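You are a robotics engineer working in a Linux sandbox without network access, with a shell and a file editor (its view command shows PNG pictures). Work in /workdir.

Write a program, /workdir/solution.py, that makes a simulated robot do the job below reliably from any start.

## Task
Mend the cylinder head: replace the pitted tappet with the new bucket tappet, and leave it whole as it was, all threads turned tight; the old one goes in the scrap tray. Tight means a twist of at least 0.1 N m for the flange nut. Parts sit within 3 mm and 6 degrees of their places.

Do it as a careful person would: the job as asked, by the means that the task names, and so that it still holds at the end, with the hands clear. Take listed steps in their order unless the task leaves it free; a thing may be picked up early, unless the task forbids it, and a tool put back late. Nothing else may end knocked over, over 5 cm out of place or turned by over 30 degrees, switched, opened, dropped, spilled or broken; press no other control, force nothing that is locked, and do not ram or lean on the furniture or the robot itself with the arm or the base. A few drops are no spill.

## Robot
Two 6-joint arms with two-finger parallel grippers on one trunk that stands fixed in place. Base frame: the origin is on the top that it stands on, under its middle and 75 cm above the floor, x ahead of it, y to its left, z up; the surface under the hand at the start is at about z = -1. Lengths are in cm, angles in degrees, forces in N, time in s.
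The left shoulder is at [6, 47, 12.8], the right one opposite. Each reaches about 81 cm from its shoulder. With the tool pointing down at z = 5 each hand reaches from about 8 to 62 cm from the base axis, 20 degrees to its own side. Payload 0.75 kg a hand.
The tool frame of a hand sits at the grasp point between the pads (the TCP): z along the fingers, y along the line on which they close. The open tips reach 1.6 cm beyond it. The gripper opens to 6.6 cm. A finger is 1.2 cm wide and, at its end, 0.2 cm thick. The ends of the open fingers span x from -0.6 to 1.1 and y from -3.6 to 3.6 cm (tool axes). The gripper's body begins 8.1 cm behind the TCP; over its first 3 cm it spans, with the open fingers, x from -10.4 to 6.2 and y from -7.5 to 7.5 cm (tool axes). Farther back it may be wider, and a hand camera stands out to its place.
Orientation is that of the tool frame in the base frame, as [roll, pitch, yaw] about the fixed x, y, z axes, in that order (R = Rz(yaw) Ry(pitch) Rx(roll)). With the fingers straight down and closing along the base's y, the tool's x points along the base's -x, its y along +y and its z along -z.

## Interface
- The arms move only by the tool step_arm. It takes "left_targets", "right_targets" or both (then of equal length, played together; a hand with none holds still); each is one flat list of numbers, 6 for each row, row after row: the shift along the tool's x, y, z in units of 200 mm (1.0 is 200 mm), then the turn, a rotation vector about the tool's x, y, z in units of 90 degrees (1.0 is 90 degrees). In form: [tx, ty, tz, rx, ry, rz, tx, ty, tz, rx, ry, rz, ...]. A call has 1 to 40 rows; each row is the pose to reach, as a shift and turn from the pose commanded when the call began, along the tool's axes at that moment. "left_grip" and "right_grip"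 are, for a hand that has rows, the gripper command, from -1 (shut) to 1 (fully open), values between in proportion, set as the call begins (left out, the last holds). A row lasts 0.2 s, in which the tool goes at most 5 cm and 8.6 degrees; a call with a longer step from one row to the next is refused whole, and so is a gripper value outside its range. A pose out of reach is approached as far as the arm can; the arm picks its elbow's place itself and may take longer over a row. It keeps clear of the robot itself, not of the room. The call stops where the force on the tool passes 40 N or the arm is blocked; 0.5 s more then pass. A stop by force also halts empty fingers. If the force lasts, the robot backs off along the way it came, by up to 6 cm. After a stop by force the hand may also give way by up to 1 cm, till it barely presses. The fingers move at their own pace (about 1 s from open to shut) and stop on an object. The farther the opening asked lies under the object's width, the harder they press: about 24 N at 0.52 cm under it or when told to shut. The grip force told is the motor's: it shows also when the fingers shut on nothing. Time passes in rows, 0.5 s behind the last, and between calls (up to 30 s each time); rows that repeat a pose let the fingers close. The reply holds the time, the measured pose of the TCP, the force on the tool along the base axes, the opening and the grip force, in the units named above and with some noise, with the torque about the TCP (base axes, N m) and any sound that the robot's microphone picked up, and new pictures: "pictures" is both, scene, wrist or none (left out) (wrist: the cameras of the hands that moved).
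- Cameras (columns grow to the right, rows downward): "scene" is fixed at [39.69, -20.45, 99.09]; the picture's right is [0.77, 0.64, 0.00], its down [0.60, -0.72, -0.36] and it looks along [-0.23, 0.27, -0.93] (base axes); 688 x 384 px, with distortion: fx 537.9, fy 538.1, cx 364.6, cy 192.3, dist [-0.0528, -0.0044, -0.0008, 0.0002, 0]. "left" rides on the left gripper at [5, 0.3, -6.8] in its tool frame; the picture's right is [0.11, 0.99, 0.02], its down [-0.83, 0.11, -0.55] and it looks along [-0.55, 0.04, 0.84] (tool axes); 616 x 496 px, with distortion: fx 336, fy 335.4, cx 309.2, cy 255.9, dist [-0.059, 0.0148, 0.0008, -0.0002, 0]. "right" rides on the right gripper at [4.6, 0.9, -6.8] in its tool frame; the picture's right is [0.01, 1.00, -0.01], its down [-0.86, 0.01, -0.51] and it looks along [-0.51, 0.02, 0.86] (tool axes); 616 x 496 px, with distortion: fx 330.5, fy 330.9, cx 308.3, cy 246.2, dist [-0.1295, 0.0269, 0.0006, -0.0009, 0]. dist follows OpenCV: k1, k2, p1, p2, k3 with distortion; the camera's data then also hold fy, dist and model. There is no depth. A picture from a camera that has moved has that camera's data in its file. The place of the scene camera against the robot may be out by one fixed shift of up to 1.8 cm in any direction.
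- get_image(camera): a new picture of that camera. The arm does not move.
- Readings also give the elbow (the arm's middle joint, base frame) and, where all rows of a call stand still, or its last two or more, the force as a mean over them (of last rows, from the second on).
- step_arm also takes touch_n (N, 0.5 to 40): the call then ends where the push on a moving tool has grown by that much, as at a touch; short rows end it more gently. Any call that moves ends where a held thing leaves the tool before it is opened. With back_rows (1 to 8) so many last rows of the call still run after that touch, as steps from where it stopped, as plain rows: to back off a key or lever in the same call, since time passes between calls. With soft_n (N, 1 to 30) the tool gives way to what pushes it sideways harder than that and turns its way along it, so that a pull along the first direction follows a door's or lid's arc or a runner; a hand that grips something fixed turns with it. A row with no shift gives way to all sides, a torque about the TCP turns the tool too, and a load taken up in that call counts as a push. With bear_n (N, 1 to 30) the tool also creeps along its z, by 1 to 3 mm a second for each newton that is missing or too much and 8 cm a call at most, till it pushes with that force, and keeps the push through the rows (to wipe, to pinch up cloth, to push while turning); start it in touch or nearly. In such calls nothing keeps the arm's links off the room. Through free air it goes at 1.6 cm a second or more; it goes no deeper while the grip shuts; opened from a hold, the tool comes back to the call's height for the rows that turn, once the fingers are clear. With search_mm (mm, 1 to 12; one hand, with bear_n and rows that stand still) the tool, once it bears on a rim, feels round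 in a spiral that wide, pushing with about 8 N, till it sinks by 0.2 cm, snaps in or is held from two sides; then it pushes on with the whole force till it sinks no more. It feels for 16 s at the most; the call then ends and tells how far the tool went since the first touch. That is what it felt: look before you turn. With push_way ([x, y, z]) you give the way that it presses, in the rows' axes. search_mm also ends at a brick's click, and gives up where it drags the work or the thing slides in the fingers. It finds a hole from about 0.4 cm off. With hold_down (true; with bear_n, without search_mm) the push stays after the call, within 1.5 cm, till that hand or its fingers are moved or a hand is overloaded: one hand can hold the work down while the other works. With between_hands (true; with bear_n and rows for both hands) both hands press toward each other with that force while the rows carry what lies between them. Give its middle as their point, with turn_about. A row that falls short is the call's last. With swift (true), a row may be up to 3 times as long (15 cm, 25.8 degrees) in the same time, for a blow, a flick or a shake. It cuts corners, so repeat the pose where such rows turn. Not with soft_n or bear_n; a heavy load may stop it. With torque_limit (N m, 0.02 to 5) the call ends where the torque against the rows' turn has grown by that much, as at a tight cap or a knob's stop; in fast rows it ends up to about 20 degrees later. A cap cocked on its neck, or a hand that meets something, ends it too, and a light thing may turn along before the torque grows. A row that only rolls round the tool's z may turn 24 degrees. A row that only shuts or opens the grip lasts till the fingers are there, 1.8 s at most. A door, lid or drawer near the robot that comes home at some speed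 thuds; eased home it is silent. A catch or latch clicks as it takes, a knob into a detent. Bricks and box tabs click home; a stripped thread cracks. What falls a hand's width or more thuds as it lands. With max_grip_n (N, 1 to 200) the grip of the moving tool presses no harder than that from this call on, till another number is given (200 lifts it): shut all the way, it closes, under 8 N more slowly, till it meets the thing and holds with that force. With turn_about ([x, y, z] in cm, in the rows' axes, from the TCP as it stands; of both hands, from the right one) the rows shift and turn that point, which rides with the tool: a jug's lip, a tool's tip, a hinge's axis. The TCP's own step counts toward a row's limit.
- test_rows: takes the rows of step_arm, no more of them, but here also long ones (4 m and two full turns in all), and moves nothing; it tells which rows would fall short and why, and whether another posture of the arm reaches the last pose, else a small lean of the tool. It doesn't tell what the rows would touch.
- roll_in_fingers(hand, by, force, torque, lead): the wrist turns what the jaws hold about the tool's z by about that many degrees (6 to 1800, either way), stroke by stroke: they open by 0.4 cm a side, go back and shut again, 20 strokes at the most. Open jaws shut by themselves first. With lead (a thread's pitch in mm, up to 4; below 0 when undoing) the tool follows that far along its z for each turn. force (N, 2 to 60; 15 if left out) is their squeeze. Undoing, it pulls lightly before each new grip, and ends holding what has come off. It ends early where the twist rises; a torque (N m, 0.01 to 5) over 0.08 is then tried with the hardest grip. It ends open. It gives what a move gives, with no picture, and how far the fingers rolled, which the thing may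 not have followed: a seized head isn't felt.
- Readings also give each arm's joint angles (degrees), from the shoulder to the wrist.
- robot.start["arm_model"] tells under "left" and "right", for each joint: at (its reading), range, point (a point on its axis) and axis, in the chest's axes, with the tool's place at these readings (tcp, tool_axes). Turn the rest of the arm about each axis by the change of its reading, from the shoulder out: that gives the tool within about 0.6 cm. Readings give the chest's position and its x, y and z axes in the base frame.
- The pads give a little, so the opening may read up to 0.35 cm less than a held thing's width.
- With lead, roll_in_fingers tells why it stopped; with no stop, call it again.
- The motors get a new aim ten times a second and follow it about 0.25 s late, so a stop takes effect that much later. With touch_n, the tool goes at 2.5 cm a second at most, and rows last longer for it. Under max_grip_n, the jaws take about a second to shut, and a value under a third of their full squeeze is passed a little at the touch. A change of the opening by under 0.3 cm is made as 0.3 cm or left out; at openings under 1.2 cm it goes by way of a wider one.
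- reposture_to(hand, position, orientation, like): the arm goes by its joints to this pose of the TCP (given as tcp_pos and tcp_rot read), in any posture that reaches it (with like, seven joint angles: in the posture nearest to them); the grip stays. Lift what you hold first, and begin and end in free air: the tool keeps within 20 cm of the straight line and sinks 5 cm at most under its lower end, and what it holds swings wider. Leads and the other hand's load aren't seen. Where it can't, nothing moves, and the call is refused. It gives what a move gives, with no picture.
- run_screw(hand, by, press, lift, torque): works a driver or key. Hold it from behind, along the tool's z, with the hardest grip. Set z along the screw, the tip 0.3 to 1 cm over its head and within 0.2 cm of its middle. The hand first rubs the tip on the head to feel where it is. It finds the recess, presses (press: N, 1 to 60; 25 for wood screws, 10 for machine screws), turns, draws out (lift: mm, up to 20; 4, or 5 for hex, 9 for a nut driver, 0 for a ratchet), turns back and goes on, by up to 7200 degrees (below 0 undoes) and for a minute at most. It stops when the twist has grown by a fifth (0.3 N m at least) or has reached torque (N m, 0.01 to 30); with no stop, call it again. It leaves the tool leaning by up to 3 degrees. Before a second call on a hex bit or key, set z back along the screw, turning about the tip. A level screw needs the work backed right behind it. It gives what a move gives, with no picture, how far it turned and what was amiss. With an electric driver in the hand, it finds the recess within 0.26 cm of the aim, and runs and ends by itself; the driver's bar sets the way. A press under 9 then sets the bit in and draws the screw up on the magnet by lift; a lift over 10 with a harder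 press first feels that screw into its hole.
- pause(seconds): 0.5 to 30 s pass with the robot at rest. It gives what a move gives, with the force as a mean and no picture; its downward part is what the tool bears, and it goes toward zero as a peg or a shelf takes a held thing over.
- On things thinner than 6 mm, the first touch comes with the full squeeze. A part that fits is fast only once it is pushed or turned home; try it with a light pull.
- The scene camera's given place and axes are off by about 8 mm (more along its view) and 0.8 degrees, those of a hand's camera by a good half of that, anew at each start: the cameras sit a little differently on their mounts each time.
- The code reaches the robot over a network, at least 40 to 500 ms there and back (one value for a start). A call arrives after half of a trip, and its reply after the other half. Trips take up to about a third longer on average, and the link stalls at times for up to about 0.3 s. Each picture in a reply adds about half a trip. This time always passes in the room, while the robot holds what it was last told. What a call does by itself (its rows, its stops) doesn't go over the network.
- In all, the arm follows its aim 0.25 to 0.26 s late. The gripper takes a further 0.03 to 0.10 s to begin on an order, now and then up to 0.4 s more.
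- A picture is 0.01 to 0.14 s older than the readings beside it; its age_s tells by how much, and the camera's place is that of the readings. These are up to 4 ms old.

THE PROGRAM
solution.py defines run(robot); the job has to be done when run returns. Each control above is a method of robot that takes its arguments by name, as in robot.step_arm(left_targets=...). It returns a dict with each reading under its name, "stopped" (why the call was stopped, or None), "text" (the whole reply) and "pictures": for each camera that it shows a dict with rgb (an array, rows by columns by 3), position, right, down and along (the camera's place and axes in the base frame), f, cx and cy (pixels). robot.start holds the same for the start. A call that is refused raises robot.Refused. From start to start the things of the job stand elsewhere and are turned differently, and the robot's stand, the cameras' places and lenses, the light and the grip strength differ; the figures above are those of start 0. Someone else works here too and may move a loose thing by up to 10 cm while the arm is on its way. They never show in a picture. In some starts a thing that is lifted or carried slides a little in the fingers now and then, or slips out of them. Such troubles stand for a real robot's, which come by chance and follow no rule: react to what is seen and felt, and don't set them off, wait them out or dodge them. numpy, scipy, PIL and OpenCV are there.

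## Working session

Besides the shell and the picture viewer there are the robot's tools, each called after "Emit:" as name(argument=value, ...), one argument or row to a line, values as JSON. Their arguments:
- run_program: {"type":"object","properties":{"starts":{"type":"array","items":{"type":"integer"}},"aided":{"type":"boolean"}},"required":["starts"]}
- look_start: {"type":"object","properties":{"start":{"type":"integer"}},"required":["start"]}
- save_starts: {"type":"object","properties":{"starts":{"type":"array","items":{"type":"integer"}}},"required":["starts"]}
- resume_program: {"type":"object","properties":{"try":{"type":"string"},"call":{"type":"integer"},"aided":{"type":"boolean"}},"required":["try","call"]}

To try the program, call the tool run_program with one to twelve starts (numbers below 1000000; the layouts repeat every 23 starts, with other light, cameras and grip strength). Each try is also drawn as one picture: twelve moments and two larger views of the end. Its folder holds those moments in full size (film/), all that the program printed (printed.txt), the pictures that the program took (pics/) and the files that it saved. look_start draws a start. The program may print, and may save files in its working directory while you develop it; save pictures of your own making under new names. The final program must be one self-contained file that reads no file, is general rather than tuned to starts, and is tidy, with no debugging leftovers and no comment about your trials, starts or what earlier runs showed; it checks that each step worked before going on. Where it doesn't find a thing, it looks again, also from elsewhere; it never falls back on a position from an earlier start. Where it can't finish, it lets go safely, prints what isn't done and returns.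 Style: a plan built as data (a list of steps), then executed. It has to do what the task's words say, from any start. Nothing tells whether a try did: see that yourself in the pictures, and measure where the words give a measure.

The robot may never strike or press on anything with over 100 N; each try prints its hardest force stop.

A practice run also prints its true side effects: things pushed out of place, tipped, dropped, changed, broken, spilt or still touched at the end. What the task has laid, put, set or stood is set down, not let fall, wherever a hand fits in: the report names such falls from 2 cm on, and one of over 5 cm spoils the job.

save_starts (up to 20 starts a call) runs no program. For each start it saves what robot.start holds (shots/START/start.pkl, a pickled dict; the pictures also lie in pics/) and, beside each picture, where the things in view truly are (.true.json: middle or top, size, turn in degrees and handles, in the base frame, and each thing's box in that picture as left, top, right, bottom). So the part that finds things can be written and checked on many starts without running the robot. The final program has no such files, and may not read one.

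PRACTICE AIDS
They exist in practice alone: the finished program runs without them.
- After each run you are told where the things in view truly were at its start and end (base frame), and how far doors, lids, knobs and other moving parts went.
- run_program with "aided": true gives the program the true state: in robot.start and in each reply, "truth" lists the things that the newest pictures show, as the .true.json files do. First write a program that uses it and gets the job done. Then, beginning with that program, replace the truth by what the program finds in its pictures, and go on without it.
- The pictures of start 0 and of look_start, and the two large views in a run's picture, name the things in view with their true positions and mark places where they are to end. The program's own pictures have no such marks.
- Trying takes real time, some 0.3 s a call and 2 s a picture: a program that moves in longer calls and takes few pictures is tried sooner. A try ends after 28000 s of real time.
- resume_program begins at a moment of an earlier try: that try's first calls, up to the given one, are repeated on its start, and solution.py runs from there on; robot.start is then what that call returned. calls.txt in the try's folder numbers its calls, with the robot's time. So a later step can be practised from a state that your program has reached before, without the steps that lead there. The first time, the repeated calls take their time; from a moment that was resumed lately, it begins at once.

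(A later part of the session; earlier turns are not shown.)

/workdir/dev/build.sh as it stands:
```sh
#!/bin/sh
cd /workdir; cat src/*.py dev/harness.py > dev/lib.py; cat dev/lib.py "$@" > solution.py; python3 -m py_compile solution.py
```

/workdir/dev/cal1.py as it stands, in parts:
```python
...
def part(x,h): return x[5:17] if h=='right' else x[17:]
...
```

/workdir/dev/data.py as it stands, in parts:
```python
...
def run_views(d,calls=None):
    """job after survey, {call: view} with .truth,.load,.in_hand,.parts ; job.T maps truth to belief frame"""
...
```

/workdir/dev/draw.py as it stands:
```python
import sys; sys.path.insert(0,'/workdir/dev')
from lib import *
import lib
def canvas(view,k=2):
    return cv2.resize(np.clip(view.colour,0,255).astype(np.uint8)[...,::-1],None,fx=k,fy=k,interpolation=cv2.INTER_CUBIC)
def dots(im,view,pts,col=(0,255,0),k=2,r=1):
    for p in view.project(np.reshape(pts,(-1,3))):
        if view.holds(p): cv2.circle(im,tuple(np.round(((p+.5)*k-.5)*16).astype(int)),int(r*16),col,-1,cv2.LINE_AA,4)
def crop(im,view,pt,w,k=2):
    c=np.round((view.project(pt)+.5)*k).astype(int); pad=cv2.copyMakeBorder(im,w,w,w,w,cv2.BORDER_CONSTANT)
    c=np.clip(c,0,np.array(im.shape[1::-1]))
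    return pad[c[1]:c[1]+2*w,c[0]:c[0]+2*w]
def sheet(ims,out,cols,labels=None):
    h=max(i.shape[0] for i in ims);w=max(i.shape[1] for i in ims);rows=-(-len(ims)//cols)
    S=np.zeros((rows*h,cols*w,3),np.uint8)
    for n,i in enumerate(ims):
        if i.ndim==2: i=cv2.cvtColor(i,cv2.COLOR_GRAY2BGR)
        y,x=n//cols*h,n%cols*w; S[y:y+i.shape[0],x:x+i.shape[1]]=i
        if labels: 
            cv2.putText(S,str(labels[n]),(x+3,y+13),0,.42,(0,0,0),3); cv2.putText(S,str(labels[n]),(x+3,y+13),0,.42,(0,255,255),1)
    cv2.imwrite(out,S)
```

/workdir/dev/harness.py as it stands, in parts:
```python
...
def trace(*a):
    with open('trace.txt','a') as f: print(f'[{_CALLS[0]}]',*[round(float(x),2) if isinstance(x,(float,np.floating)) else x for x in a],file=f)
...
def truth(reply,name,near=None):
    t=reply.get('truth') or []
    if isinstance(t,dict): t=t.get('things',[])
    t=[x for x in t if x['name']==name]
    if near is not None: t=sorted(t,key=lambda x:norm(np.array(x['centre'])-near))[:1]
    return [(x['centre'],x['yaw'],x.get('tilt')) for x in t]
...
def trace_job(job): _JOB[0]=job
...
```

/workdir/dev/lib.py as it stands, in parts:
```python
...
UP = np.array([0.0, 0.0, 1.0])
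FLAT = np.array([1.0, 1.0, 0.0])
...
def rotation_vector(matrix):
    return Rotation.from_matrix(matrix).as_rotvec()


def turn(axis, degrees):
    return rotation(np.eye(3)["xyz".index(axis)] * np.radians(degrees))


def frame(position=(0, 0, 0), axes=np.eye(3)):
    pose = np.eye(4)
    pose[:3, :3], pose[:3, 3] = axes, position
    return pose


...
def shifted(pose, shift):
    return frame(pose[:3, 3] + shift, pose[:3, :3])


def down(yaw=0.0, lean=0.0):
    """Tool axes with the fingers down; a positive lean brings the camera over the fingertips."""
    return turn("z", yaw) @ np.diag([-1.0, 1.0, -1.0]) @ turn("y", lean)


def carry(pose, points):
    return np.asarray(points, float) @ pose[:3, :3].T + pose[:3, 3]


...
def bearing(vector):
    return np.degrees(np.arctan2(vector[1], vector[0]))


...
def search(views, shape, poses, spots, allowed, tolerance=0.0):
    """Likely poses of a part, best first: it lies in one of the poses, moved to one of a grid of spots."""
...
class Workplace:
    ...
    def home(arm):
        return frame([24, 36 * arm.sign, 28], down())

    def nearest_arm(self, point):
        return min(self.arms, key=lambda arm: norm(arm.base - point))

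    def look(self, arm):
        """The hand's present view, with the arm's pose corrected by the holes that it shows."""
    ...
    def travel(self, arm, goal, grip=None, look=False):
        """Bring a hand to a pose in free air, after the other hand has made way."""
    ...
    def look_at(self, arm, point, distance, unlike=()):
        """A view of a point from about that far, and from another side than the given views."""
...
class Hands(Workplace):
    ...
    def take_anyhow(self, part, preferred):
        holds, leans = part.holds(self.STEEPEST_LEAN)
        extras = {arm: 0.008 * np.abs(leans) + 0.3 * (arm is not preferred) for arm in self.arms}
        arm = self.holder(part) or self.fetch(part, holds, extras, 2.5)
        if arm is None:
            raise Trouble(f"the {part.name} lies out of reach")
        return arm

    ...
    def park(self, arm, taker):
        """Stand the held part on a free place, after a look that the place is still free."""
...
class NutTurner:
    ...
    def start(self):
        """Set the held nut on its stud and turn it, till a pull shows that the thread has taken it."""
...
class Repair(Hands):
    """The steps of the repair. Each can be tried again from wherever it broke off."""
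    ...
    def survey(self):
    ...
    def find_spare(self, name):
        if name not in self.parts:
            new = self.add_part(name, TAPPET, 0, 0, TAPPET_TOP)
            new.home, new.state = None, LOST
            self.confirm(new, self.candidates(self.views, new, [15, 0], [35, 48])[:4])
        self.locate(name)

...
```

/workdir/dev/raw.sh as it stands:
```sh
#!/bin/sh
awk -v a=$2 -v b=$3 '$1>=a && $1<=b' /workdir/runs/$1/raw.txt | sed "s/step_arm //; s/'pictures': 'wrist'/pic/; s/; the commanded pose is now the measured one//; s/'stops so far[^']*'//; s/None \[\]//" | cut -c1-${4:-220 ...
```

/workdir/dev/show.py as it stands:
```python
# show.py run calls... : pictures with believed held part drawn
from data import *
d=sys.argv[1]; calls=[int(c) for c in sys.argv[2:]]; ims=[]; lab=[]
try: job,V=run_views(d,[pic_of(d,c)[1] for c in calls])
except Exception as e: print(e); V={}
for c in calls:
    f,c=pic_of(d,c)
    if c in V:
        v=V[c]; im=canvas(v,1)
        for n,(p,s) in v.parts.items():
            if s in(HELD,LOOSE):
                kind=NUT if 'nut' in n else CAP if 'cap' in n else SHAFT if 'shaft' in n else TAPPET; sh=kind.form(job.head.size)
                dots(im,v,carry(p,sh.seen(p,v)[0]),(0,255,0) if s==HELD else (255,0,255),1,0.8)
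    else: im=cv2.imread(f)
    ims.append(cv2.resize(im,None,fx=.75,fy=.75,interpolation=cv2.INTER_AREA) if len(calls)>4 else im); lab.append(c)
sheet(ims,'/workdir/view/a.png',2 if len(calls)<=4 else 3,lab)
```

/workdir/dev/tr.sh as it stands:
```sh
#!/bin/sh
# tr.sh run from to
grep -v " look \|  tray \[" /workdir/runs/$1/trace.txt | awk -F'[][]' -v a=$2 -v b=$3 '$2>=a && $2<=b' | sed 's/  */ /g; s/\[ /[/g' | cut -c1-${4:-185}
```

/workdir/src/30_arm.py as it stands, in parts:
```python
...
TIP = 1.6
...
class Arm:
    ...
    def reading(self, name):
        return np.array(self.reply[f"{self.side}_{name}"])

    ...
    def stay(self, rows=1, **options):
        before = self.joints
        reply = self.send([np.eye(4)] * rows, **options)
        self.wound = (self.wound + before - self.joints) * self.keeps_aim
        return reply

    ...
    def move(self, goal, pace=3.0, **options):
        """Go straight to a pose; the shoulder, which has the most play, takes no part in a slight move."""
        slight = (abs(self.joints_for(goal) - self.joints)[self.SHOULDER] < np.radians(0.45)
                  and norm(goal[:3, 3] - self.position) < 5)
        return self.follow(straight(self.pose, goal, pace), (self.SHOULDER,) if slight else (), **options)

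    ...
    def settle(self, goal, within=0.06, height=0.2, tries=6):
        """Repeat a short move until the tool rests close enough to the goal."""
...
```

```bash
cd /workdir; cat > dev/lifts.py <<'E'
import re,sys,glob
import matplotlib; matplotlib.use('Agg')
E
cat > dev/lifts.py <<'E'
import re,sys,glob
for d in sorted(glob.glob(f'/workdir/runs/{sys.argv[1]}_start*'),key=lambda s:int(s.split('start')[1])):
    seqs=[];cur=[]
    for l in open(d+'/trace.txt'):
        m=re.search(r'lift test (\S+) \S+ (\S+)',l)
        if m: cur.append((float(m[1]),float(m[2])))
        elif cur and ' look ' not in l: seqs.append((cur,'free' if (' hold ' in l or 'route' in l) else 'off' if 'TROUBLE' in l else 'stuck')); cur=[]
    f=lambda s:' '.join(f'{z:.1f}/{-F:.0f}' for z,F in s)
    st=[s[0] for s,k in seqs if k!='free']
    print(d.split('_')[-1],'FREE',' | '.join(f(s) for s,k in seqs if k=='free'),' STUCK',f(sorted(st,key=lambda x:-x[1])[:7]),'..',len(st))
E
python3 dev/lifts.py 022; dev/tr.sh 022_start13 346 372 175 | grep -v route; dev/raw.sh 022_start13 351 358 120; dev/tr.sh 022_start19 366 392 175 | grep -v route
```

```text
start1 FREE 0.6/8 1.3/7 | 0.5/7 1.0/6 1.7/7 | 0.5/6 1.1/6 | 0.4/6 0.8/7 1.2/6  STUCK 0.0/5 0.0/9 0.1/10 0.0/12 0.0/12 0.0/15 0.0/16 .. 18
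start12 FREE 0.6/7 0.9/7 1.3/7 | 0.6/7 1.4/6 | 0.8/6 1.5/6 | 0.3/7 0.8/6 1.3/7  STUCK -0.0/8 -0.0/9 0.0/12 0.0/14 0.0/16 0.1/22 .. 6
start13 FREE 0.3/7 0.8/6 1.2/9 | 0.4/7 0.9/7 1.2/7 | 0.4/7 0.8/7 1.6/7 | 0.4/7 0.8/7 1.1/7 | 0.4/6 1.1/7  STUCK 0.0/7 0.0/12 0.0/12 0.0/12 0.0/14 0.1/14 0.0/14 .. 13
start14 FREE 0.4/8 1.1/8 | 0.7/8 1.2/9 | 0.6/8 1.3/8 | 0.5/8 0.9/8 1.1/7 | 0.6/8 1.3/6  STUCK 0.0/12 0.0/18 0.0/24 0.0/25 .. 4
start15 FREE 0.3/8 0.9/6 1.4/4 | 0.7/5 1.2/8 | 0.3/5 0.6/6 1.0/6 | 0.6/6 1.1/6 | 0.4/7 0.8/6 1.4/3  STUCK -0.0/6 0.0/8 0.0/16 0.0/16 .. 4
start16 FREE 0.5/7 0.8/8 1.4/8 | 0.4/7 1.0/7 | 0.5/6 0.7/7 1.1/7 | 0.6/8 1.4/8  STUCK 0.0/12 0.0/12 0.1/14 0.0/15 0.0/15 0.0/15 0.0/16 .. 22
start17 FREE 0.6/8 1.3/7 | 0.4/8 0.8/8 1.2/6 | 0.5/6 0.7/6 1.0/8 | 0.5/6 0.9/6 1.3/6  STUCK 0.4/7 0.0/10 0.1/14 0.0/14 0.0/15 0.1/15 0.0/16 .. 18
start18 FREE 0.4/8 0.8/8 1.2/8 | 0.5/7 1.2/1 | 0.4/6 0.9/7 1.6/4 | 0.6/7 1.1/8  STUCK 0.0/6 -0.0/10 0.0/10 -0.0/10 0.0/12 0.0/13 0.1/16 .. 11
start19 FREE 0.5/7 0.8/7 1.2/7 | 0.2/6 0.4/8 0.8/8 1.1/8 | 0.5/7 1.1/7 | 0.5/7 1.1/6  STUCK 0.3/8 -0.0/9 0.0/9 -0.0/10 0.0/10 0.1/13 0.1/13 .. 19
start20 FREE 0.5/6 1.2/3 | 0.5/7 0.8/6 1.3/7 | 0.4/6 0.8/7 1.3/6 | 0.5/7 1.1/6 | 0.4/6 0.7/6 1.2/7  STUCK -0.0/12 0.0/14 0.0/18 0.1/18 .. 4
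start21 FREE 0.5/8 1.2/8 | 0.6/8 1.1/8 | 0.3/6 0.6/4 1.0/6 1.3/4 | 0.5/7 1.2/6  STUCK 0.0/7 0.0/9 0.0/11 0.2/12 0.0/14 0.0/14 0.0/14 .. 18
start22 FREE 0.4/8 1.2/7 | 0.4/7 0.7/7 1.1/8 | 0.3/7 0.9/6 1.4/8 | 0.6/6 0.8/8 1.1/8 | 0.5/7 1.1/8 | 0.3/6 0.8/6 1.0/6  STUCK 0.2/6 -0.0/12 0.0/16 0.0/17 0.2/22 .. 5
[346] sight camshaft at [23.53 -44.52 0.75] tilt 8.1 score 0.72 moved [-0. -0.01 -0.02]
[347] sight camshaft at [23.55 -44.53 0.77] tilt 7.7 score 0.7 moved [0.01 -0.01 0.02]
[356] hold camshaft at [23.59 -44.53 0.77] tilt 7.5 score 0.67 slid [0. -0. -0.] [-0.24 -0.13 -0.08]
[358] hold camshaft home [-0.27 -0.07 4.39] tilt 17.0 ERR [0.01 -0.06 -0.05] -1 ttilt 18 score 0.63 slid [0.03 -0. -0.02] [5.02 -18.44 0.9 ]
[362] hold camshaft home [-0.03 -0.03 1.5 ] tilt 2.1 ERR [0.01 -0. -0.13] 0 ttilt 3 score 0.68 slid [0. -0.01 0.01] [1.4 1.06 0.49]
[365] hover camshaft [0.02 0. -0.06] 0.29
[366] press [-0.02 0.05 -0.16] [3.3 21.5 -2.1] None
[367] press [-0.02 0.04 0.17] [4.7 23.3 3.2] None
[368] hold camshaft home [0.04 -0.02 0.18] tilt 0.9 ERR [0.05 0.04 -0.17] 0 ttilt 1 score 0.64 slid [0. -0.01 -0.01] [0.34 1.31 0.1 ]
[371] seated camshaft home [0.03 -0.02 0.07] tilt 1.4 ERR [0.03 0.02 -0.06] 0 ttilt 1 score 0.67
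[371] STEP put the first bearing cap back
[371] fetch first bearing cap right cost 0.0 yaw 73.52 lean 0.0
[372] sight first bearing cap at [25.97 -22.96 -0.16] tilt 0.0 score 0.82 moved [-0. 0.03 0.01]
351 right {} 865.7 [23.94, -42.93, 1.81] [-176.8, -2.9, -88.3] [0.4, -0.6, 7.5] [-0.09, 0.25, -0.04] 4.38 0.0 None ["rig
352 right {'right_grip': -0.28} 867.0 [23.92, -42.91, 1.8] [-176.8, -2.9, -88.4] [3.5, -0.5, 6.3] [-0.09, 0.31, -0.02] 2
353 right {} 868.0 [23.92, -42.91, 1.8] [-176.8, -2.9, -88.4] [2.1, -0.9, 7.8] [-0.06, 0.31, -0.02] 2.4 0.0 None ["right
354 right {} 868.9 [23.92, -42.91, 1.8] [-176.8, -2.9, -88.4] [1.4, -0.7, 7.3] [-0.07, 0.34, -0.03] 2.4 0.1 None ["right
355 right {} 869.9 [23.92, -42.91, 1.8] [-176.8, -2.9, -88.4] [2.4, -0.2, 7.5] [-0.07, 0.29, -0.01] 2.4 0.1 None ["right
356 right {'right_grip': -1.0, pic} 871.0 [23.9, -42.92, 1.78] [-176.9, -2.9, -88.3] [4.1, 1.6, 8.9] [-0.08, 0.3, -0.22]
357 right {} 873.6 [23.85, -42.95, 3.88] [-176.5, -2.8, -88.0] [4.0, -0.7, -15.8] [0.22, -0.14, -0.01] 2.02 30.6 
358 right {pic} 881.4 [13.78, -3.09, 16.08] [176.8, -2.9, -74.3] [-3.0, -19.4, -12.1] [0.43, 0.04, 0.02] 2.02 30.9 
[368] hold new tappet at [3.98 -12.7 0.98] tilt 0.4 ERR [0.26 0. 0.03] ttilt 0 score 0.64 slid [0.04 -0.02 0.05] [0.18 0.38 0.02]
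[370] hold new tappet home [0.18 -0.17 7.86] tilt 0.6 ERR [0.1 -0.07 -0.03] ttilt 1 score 0.78 slid [0.01 0. -0.04] [-0.11 -0.37 0.08]
[372] hold new tappet home [0.24 0.04 1.78] tilt 0.3 ERR [0.07 -0.04 0.05] ttilt 0 score 0.73 slid [0. -0. 0.01] [-0.11 0.08 0.16]
[373] hover new tappet [0.01 0.06 0.02] 0.64
[374] press [-0.09 0.08 -0.68] [-2.2 -2.4 1.3] None
[375] press [-0.06 0.14 0.04] [0.2 5.8 15.6] None
[376] hold new tappet home [-0.21 -0.03 0.04] tilt 3.2 ERR [0.15 -0.08 0. ] ttilt 0 score 0.65 slid [0.05 0.01 0.01] [0.62 -3.69 0.2 ]
[379] seated new tappet home [-0.22 -0.02 0.46] tilt 1.8 ERR [0.29 -0.09 -0.41] ttilt 0 score 0.77
[379] TROUBLE the new tappet does not sit in its place
[379] STEP fit the new tappet in place of the pitted tappet
[379] take_out new tappet right cost 0.06 yaw -80.75 lean 6.05
[385] hold new tappet home [-0.19 -0.09 -0.04] tilt 7.5 ERR [0.01 -0.05 0.07] ttilt 0 score 0.64 slid [-0.09 -0.01 0.5 ] [-0.84 -8.29 -0.3 ]
[386] hold new tappet home [0.22 -0.16 2.29] tilt 14.8 ERR [-0.49 0.02 0.36] ttilt 4 score 0.51 slid [-0.15 0.01 0.28] [-0.68 -7.41 -0.23]
[387] hold new tappet home [0.07 -0.05 8.3 ] tilt 19.1 ERR [-0.01 -0.04 0.07] ttilt 19 score 0.7 slid [0.08 -0.01 -0.32] [0.06 19.09 0.12]
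[389] hold new tappet home [-0.11 0. 2.14] tilt 0.2 ERR [0.11 -0.04 0.09] ttilt 0 score 0.73 slid [0.01 -0. -0.02] [0.04 -0.1 -0.08]
[391] hover new tappet [-0.04 -0.03 -0.12] 0.29
[392] press [-0.03 0.05 -0.26] [0.1 4.9 6.5] None
```

```bash
cd /workdir/dev; cat > shaft.py <<'E'
from data import *
for d in sorted(glob.glob(f'/workdir/runs/{sys.argv[1]}_start*'),key=lambda s:int(s.split('start')[1])):
    out=[]
    for c,side,pose,tool,op,eye,load,ih,parts in pickle.load(open(d+'/views.pkl','rb')):
        if load=='camshaft':
            t=inv(ih); pad=carry(t,[0.2,0,0.6]); s=f'{c}:d{np.sign(ih[0,0]):+.0f} X{pad[0]:.2f} z{pad[2]:.2f} p{np.degrees(np.arcsin(-ih[2,0])):.0f}'
            if not out or out[-1].split(':')[0]!=str(c): out.append(s)
    print(d.split('_')[-1],' | '.join(out))
E
python3 shaft.py 022; python3 - <<'E'
import pickle,numpy as np
np.set_printoptions(precision=3,suppress=True,linewidth=200)
L=pickle.load(open('/workdir/runs/022_start13/log.pkl','rb'))
for l in L[350:356]: print(l[0],np.array(l[2]['right_targets'][-6:])*[20,20,20,90,90,90],l[3]['right_joint angles'])
E
python3 show.py 022_start13 356 358
```

```text
start1 338:d+1 X0.18 z-0.05 p-0 | 339:d+1 X0.14 z-0.10 p-0 | 341:d+1 X0.15 z-0.10 p0 | 384:d+1 X0.20 z-0.03 p0 | 387:d+1 X0.18 z-0.02 p0 | 389:d+1 X0.13 z0.05 p4 | 393:d+1 X0.13 z0.05 p4
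start12 273:d-1 X0.19 z0.04 p0 | 274:d-1 X0.19 z-0.04 p-0 | 275:d-1 X0.19 z-0.05 p2 | 327:d-1 X0.18 z-0.04 p-0 | 329:d-1 X0.19 z-0.05 p-0 | 331:d-1 X0.16 z-0.04 p4 | 335:d-1 X0.16 z-0.04 p4
start13 303:d-1 X0.26 z0.00 p-1 | 304:d-1 X0.29 z-0.22 p-1 | 305:d-1 X0.17 z-0.12 p-1 | 356:d-1 X-0.10 z0.46 p0 | 358:d-1 X-0.10 z0.46 p0 | 362:d-1 X0.08 z0.44 p19 | 368:d-1 X0.07 z0.45 p18
start14 253:d+1 X0.18 z-0.04 p0 | 254:d+1 X0.15 z-0.09 p1 | 256:d+1 X0.16 z-0.08 p1 | 309:d+1 X0.18 z-0.02 p-0 | 312:d+1 X0.17 z-0.00 p0 | 314:d+1 X0.18 z0.02 p-0 | 319:d+1 X0.18 z0.03 p-0
start15 260:d-1 X0.14 z0.00 p-0 | 261:d-1 X0.19 z-0.04 p-0 | 263:d-1 X0.19 z-0.03 p-0 | 324:d-1 X0.18 z0.10 p-0 | 327:d-1 X0.19 z0.06 p-1 | 328:d-1 X0.18 z0.06 p-0 | 332:d-1 X0.18 z0.07 p-0
start16 341:d+1 X0.30 z-0.08 p-1 | 342:d+1 X0.30 z0.02 p-1 | 344:d+1 X0.16 z-0.10 p-0 | 398:d+1 X0.15 z-0.01 p0 | 401:d+1 X0.12 z-0.00 p-0 | 403:d+1 X0.12 z0.00 p6 | 408:d+1 X0.12 z0.00 p6
start17 364:d-1 X0.18 z-0.01 p-0 | 365:d-1 X0.19 z-0.06 p-1 | 367:d-1 X0.19 z-0.06 p-0
start18 299:d-1 X0.23 z0.06 p-1 | 300:d-1 X0.19 z-0.01 p-1 | 301:d-1 X0.18 z0.04 p5 | 347:d-1 X0.24 z-0.01 p-0 | 349:d-1 X0.26 z-0.04 p-1 | 352:d-1 X0.24 z-0.02 p1 | 356:d-1 X0.24 z-0.02 p1
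start19 340:d+1 X0.18 z-0.06 p-0 | 341:d+1 X0.11 z-0.09 p-0 | 343:d+1 X0.10 z-0.09 p0 | 404:d+1 X0.22 z0.02 p-0 | 407:d+1 X0.13 z-0.02 p-0 | 409:d+1 X0.11 z-0.04 p-0 | 415:d+1 X0.11 z-0.03 p-0
start20 256:d+1 X0.18 z0.04 p-0 | 257:d+1 X0.16 z-0.03 p-0 | 259:d+1 X0.16 z-0.02 p1 | 304:d+1 X0.28 z-0.03 p-0 | 307:d+1 X0.23 z0.05 p-0 | 309:d+1 X0.15 z0.06 p3 | 313:d+1 X0.15 z0.07 p3
start21 326:d+1 X0.16 z0.03 p-0 | 327:d+1 X0.10 z-0.01 p-0 | 328:d+1 X0.10 z-0.03 p0 | 373:d+1 X0.16 z-0.02 p-0 | 375:d+1 X0.13 z-0.07 p0 | 377:d+1 X0.10 z-0.10 p-0 | 383:d+1 X0.12 z-0.08 p-0
start22 267:d+1 X0.17 z-0.14 p1 | 268:d+1 X0.12 z-0.14 p1 | 270:d+1 X0.10 z-0.16 p1 | 321:d+1 X0.09 z0.04 p0 | 324:d+1 X0.06 z0.03 p0 | 326:d+1 X0.05 z0.03 p-1 | 331:d+1 X0.07 z0.05 p-1
351 [-0.127  0.077  0.47  -0.208 -0.218 -0.021] [16.8, -17.6, 0.0, 153.3, -5.5, 42.1, -71.0]
352 [0. 0. 0. 0. 0. 0.] [16.9, -17.6, 0.0, 153.4, -5.5, 42.1, -70.9]
353 [-0.306  0.065  0.467 -0.195 -0.21   0.245] [16.9, -17.6, 0.0, 153.4, -5.5, 42.1, -70.9]
354 [-0.285  0.047  0.459 -0.192 -0.217 -0.121] [16.9, -17.6, 0.0, 153.4, -5.5, 42.1, -70.9]
355 [-0.285  0.047  0.459 -0.192 -0.217 -0.121] [16.9, -17.6, 0.0, 153.4, -5.5, 42.1, -70.9]
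356 [0. 0. 0. 0. 0. 0.] [16.9, -17.6, 0.0, 153.4, -5.5, 42.1, -70.9]
```

View /workdir/view/a.png

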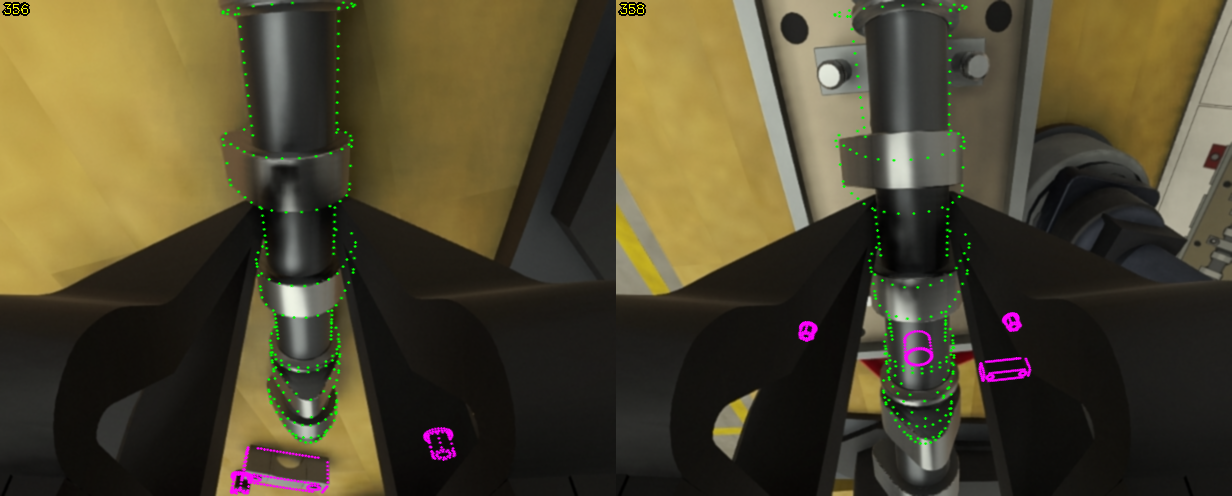

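```bash
cd /workdir/dev; sed -n 353p ../runs/022_start13/raw.txt | cut -c120-420; grep -h "fell short\|short of\|out of reach" ../runs/02[12]_start*/raw.txt | sed 's/.*\[["'"'"']//' | cut -c1-200 | sed 's/[0-9.]\+/N/g' | sort | uniq -c; cat > t6.py <<'E'
from data import *
ims=[];lab=[]
for d,name,ok in (('022_start17','bucket tappet',lambda t:t['tilt']>30),('022_start22','flange nut',lambda t:7<t['centre'][2]<11)):
    L=pickle.load(open(f'/workdir/runs/{d}/log.pkl','rb')); C=[(l[0],t) for l in L for t in l[3].get('truth') or [] if t['name']==name and ok(t) and l[2].get('pictures')][:17]
    job,V=run_views(d,[c for c,t in C]); C=sorted([(norm(V[c].pose[:3,3]-t['centre']),c,t) for c,t in C if c in V],key=lambda x:x[0])[:6 if '17' in d else 2]
    for dist,c,t in C:
        v=V[c]; ims.append(crop(canvas(v,3),v,carry(job.T,t['centre']),150,3)); lab.append(f'{c} {dist:.0f}')
    print(t, np.degrees(job.arms[0].chain.limits))
sheet(ims,'/workdir/view/a.png',4,lab)
E
python3 t6.py
```

```text
ne ["right hand out of reach, approached as far as the arm can: row 1 (row 1: the arm would meet the robot's body; short by 0.6 cm and 0.0 degrees)"]
      8 right hand out of reach, approached as far as the arm can: row N (row N: the arm would meet the robot's body; short by N cm and N degrees)"]
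{'name': 'bucket tappet', 'centre': [14.8, 39.0, 1.0], 'size': [2.8, 2.8, 2.5], 'yaw': 66.0, 'tilt': 90, 'foot_top_z': [-1.0, 3.0]} [[-175.  175.]
 [-104.   70.]
 [   2.  178.]
 [-175.  175.]
 [-105.  126.]
 [-175.  175.]]
{'name': 'flange nut', 'centre': [15.8, -5.7, 8.8], 'size': [1.6, 1.6, 1.2], 'yaw': 97.0, 'tilt': 95, 'foot_top_z': [7.7, 9.9]} [[-175.  175.]
 [-104.   70.]
 [   2.  178.]
 [-175.  175.]
 [-105.  126.]
 [-175.  175.]]
```

View /workdir/view/a.png

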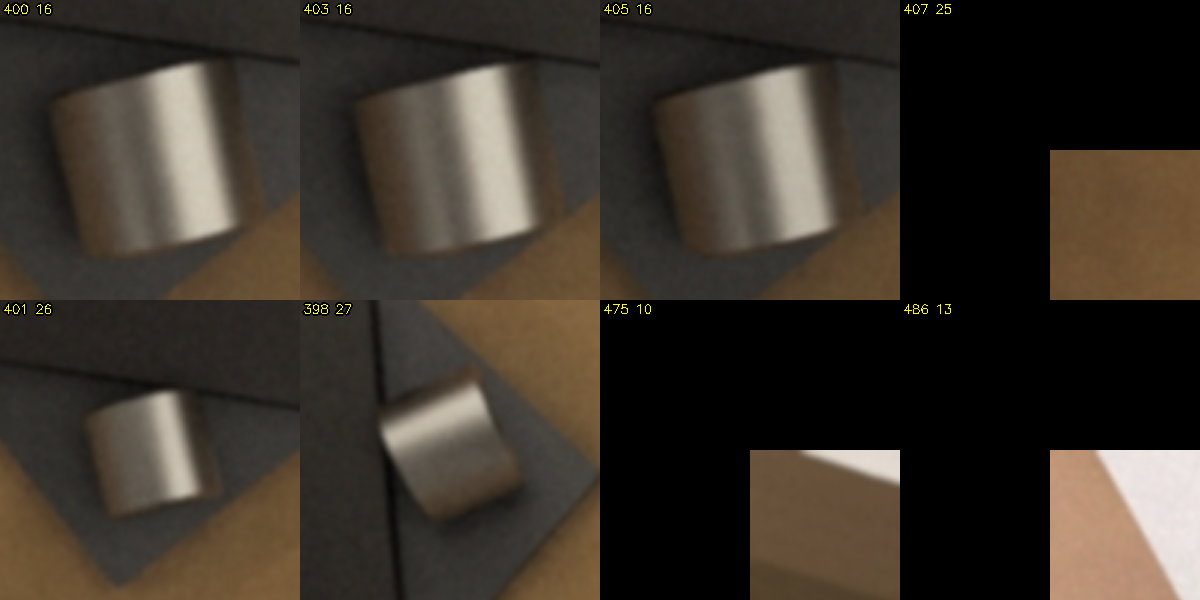

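```bash
cd /workdir
cat > dev/exp11.py <<'E'

def _exp(robot):
    job=Repair(robot); trace_job(job); job.survey(); job.find_spare('new tappet'); part=job.parts['new tappet']
    arm=job.arms[0]; out=[]
    job.travel(arm,job.home(arm))
    if robot.start['right_tcp_pos'][0]*100%2<5:
      for heading in (0,45,90):
        for yaw in range(-135,136,45):
            for inward in (0,30):
                for z in (2,10):
                    axes=turn('z',heading)@turn('y',inward)@down(yaw)
                    read=arm.chain.pose(arm.joints)
                    poses=[frame(arm.base*FLAT+turn('z',heading)@[32,0,22],axes)]+[frame(arm.base*FLAT+turn('z',heading)@[r,0,z],axes) for r in range(28,7,-1)]
                    rows=[np.r_[s[:3,3]/20,np.degrees(rotation_vector(s[:3,:3]))/90] for s in inv(read)@np.array(poses)]
                    try: t=robot.r.test_rows(right_targets=[float(v) for v in np.ravel(rows)])['text']
                    except Exception as e: t=str(e)
                    out.append((heading,yaw,inward,z,t))
    pickle.dump(out,open('reach.pkl','wb'))
    def shots(n):
        seen=[]
        for dist in (25,15,15):
            t=truth(arm.reply,'bucket tappet',part.position) if arm.reply.get('truth') else None
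            p=carry(_TRUE['T'],t[0][0]) if t else part.position
            v=job.look_at(arm,p,dist,seen); seen.append(v)
        return truth(arm.reply,'bucket tappet',p)[0]
    arm=job.take_anyhow(part,job.nearest_arm(part.position)); job.park(arm,arm)
    h=bearing(part.position-arm.base); c=part.position-1.265*UP
    for n in range(2):
        for lean,grip in ((-36,0),(36,4.4)):
            ax=down(h,lean); goal=frame(c+(0.45*UP if grip else 0)-ax@[.35,0,TIP-.5],ax)
            job.travel(arm,shifted(goal,4*UP),None if grip else 4.4,True); job.look(arm); arm.settle(shifted(goal,2.5*UP),.12,.3)
            arm.move(goal,.4); arm.stay(grip=grip,look=True); job.look(arm); arm.move(shifted(arm.pose,3.5*UP),1.,look=True); job.look(arm)
        t=shots(n); trace('now',t); c=carry(_TRUE['T'],t[0])
_run=_exp
E
dev/build.sh dev/exp11.py
```

```text
(no output)
```

Emit:
run_program(
  starts=[14,18],
  aided=true,
)

```text
start 14: the program ran to its end; ended at 231 s after 164 calls; force stops 2, the hardest at 40 N; side effects: none; picture: runs/023_start14/film.png
truly, at the start (base frame, cm): bucket tappet middle [14.5, 4.6, 9.1], turned -90.0 degrees; bucket tappet middle [4.4, -26.4, 1.2], turned -151.0 degrees; bucket tappet middle [14.4, -12.8, 9.1], turned -90.0 degrees; bucket tappet middle [14.4, -16.5, 9.1], turned -90.0 degrees; camshaft middle [14.5, -4.4, 12.1], turned -90.0 degrees; cam bearing cap middle [14.5, -1.6, 12.9], turned -90.0 degrees; cam bearing cap middle [14.4, -10.3, 12.9], turned -90.0 degrees; flange nut middle [12.3, -1.6, 14.4], turned -90.0 degrees; flange nut middle [16.7, -1.6, 14.5], turned 116.0 degrees; flange nut middle [12.3, -10.3, 14.5], turned 109.0 degrees; flange nut middle [16.6, -10.3, 14.4], turned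 -90.0 degrees; pitted tappet middle [14.5, -4.1, 9.1], turned -90.0 degrees; scrap tray top [15.1, -28.6, 0.3], turned -13.0 degrees; red scrap tray middle [15.1, -28.6, 1.2], turned 167.0 degrees; cylinder head leaflet middle [34.9, -5.6, 14.0], turned -90.0 degrees
truly, at the end (base frame, cm): bucket tappet middle [14.5, 4.6, 9.1], turned -90.0 degrees; bucket tappet middle [14.5, 0.9, 9.1], turned -90.0 degrees; bucket tappet middle [2.1, -17.6, 1.2], turned 160.0 degrees; bucket tappet middle [14.5, -7.8, 9.1], turned -90.0 degrees; bucket tappet middle [14.4, -12.8, 9.1], turned -90.0 degrees; bucket tappet middle [14.4, -16.5, 9.1], turned -90.0 degrees; camshaft middle [14.5, -4.4, 12.1], turned -90.0 degrees; cam bearing cap middle [14.5, -1.6, 12.9], turned -90.0 degrees; cam bearing cap middle [14.4, -10.3, 12.9], turned -90.0 degrees; flange nut middle [12.3, -1.6, 14.4], turned -90.0 degrees; flange nut middle [16.7, -1.6, 14.5], turned 116.0 degrees; flange nut middle [12.3, -10.3, 14.5], turned 109.0 degrees; flange nut middle [16.6, -10.3, 14.4], turned -90.0 degrees; scrap tray top [15.1, -28.6, 0.3], turned -13.0 degrees; red scrap tray middle [15.1, -28.6, 1.2], turned 167.0 degrees; cylinder head leaflet middle [34.9, -5.6, 14.0], turned -90.0 degrees

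start 18: the program ran to its end; ended at 174 s after 138 calls; force stops 0; side effects: ch tappet5 is still touched; picture: runs/023_start18/film.png
truly, at the start (base frame, cm): bucket tappet middle [14.1, -13.5, 8.7], turned 88.0 degrees; bucket tappet middle [14.2, -9.7, 8.7], turned 88.0 degrees; bucket tappet middle [14.6, -1.0, 8.7], turned 88.0 degrees; bucket tappet middle [31.3, 18.1, 0.7], turned 122.0 degrees; camshaft middle [14.4, -4.5, 11.7], turned 88.0 degrees; cam bearing cap middle [14.3, -7.2, 12.4], turned 88.0 degrees; cam bearing cap middle [14.7, 1.5, 12.4], turned 88.0 degrees; flange nut middle [16.5, -7.3, 14.0], turned 88.0 degrees; flange nut middle [12.2, -7.2, 14.1], turned 14.0 degrees; flange nut middle [16.9, 1.4, 14.0], turned 88.0 degrees; pitted tappet middle [14.9, 7.7, 8.7], turned 88.0 degrees; scrap tray top [17.9, 27.5, -0.2], turned -82.0 degrees; red scrap tray middle [17.9, 27.5, 0.7], turned 98.0 degrees; camshaft rest middle [29.3, -35.4, 1.4], turned 80.0 degrees
truly, at the end (base frame, cm): bucket tappet middle [14.1, -13.5, 8.7], turned 88.0 degrees; bucket tappet middle [14.2, -9.7, 8.7], turned 88.0 degrees; bucket tappet middle [14.6, -1.0, 8.7], turned 88.0 degrees; bucket tappet middle [5.3, 15.3, 7.8], turned 155.0 degrees; camshaft middle [14.4, -4.5, 11.7], turned 88.0 degrees; cam bearing cap middle [14.3, -7.2, 12.4], turned 88.0 degrees; cam bearing cap middle [14.7, 1.5, 12.4], turned 88.0 degrees; flange nut middle [16.5, -7.3, 14.0], turned 88.0 degrees; flange nut middle [12.2, -7.2, 14.1], turned 14.0 degrees; flange nut middle [16.9, 1.4, 14.0], turned 88.0 degrees; flange nut middle [12.5, 1.6, 14.0], turned 88.0 degrees; pitted tappet middle [14.9, 7.7, 8.7], turned 88.0 degrees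; scrap tray top [17.9, 27.5, -0.2], turned -82.0 degrees; red scrap tray middle [17.9, 27.5, 0.7], turned 98.0 degrees; cylinder head leaflet middle [-19.1, 11.9, 12.7], turned 89.0 degrees; camshaft rest middle [29.3, -35.4, 1.4], turned 80.0 degrees
; job.look(arm); arm.settle(shifted(goal,2.5*UP),.12,.3)
    ~~~~~~~~~~^^^^^^^^^^^^^^^^^^^^^^^^^^^^^^^^^^^^^^^^^^^^^^^^^^^
  File "solution.py", line 1117, in travel
    raise Trouble(f"the {arm.side} hand does not get where it should")
<run_path>.Trouble: the left hand does not get where it should
```

```bash
cd /workdir && wc -l src/*.py && ls dev
```

```text
  124 src/10_geometry.py
  120 src/20_view.py
  241 src/30_arm.py
  135 src/40_head.py
  198 src/45_shapes.py
  155 src/50_bench.py
  161 src/60_job.py
  327 src/70_hands.py
  343 src/80_steps.py
 1804 total
ba0.py
build.sh
cal0.py
cal1.py
core.py
data.py
draw.py
e1.py
ed.py
exp1.py
exp10.py
exp11.py
exp2.py
exp3.py
exp4.py
exp5.py
exp6.py
exp7.py
exp8.py
exp9.py
geo0.py
harness.py
kin0.py
kin1.py
kin2.py
kin3.py
kin4.py
lib.py
lifts.py
mont.py
raw.sh
shaft.py
show.py
slides.py
sum.sh
survey.py
t1.py
t2.py
t3.py
t4.py
t5.py
t6.py
t7.py
t8.py
tr.sh
turns.py
views.pkl
vis.py
```

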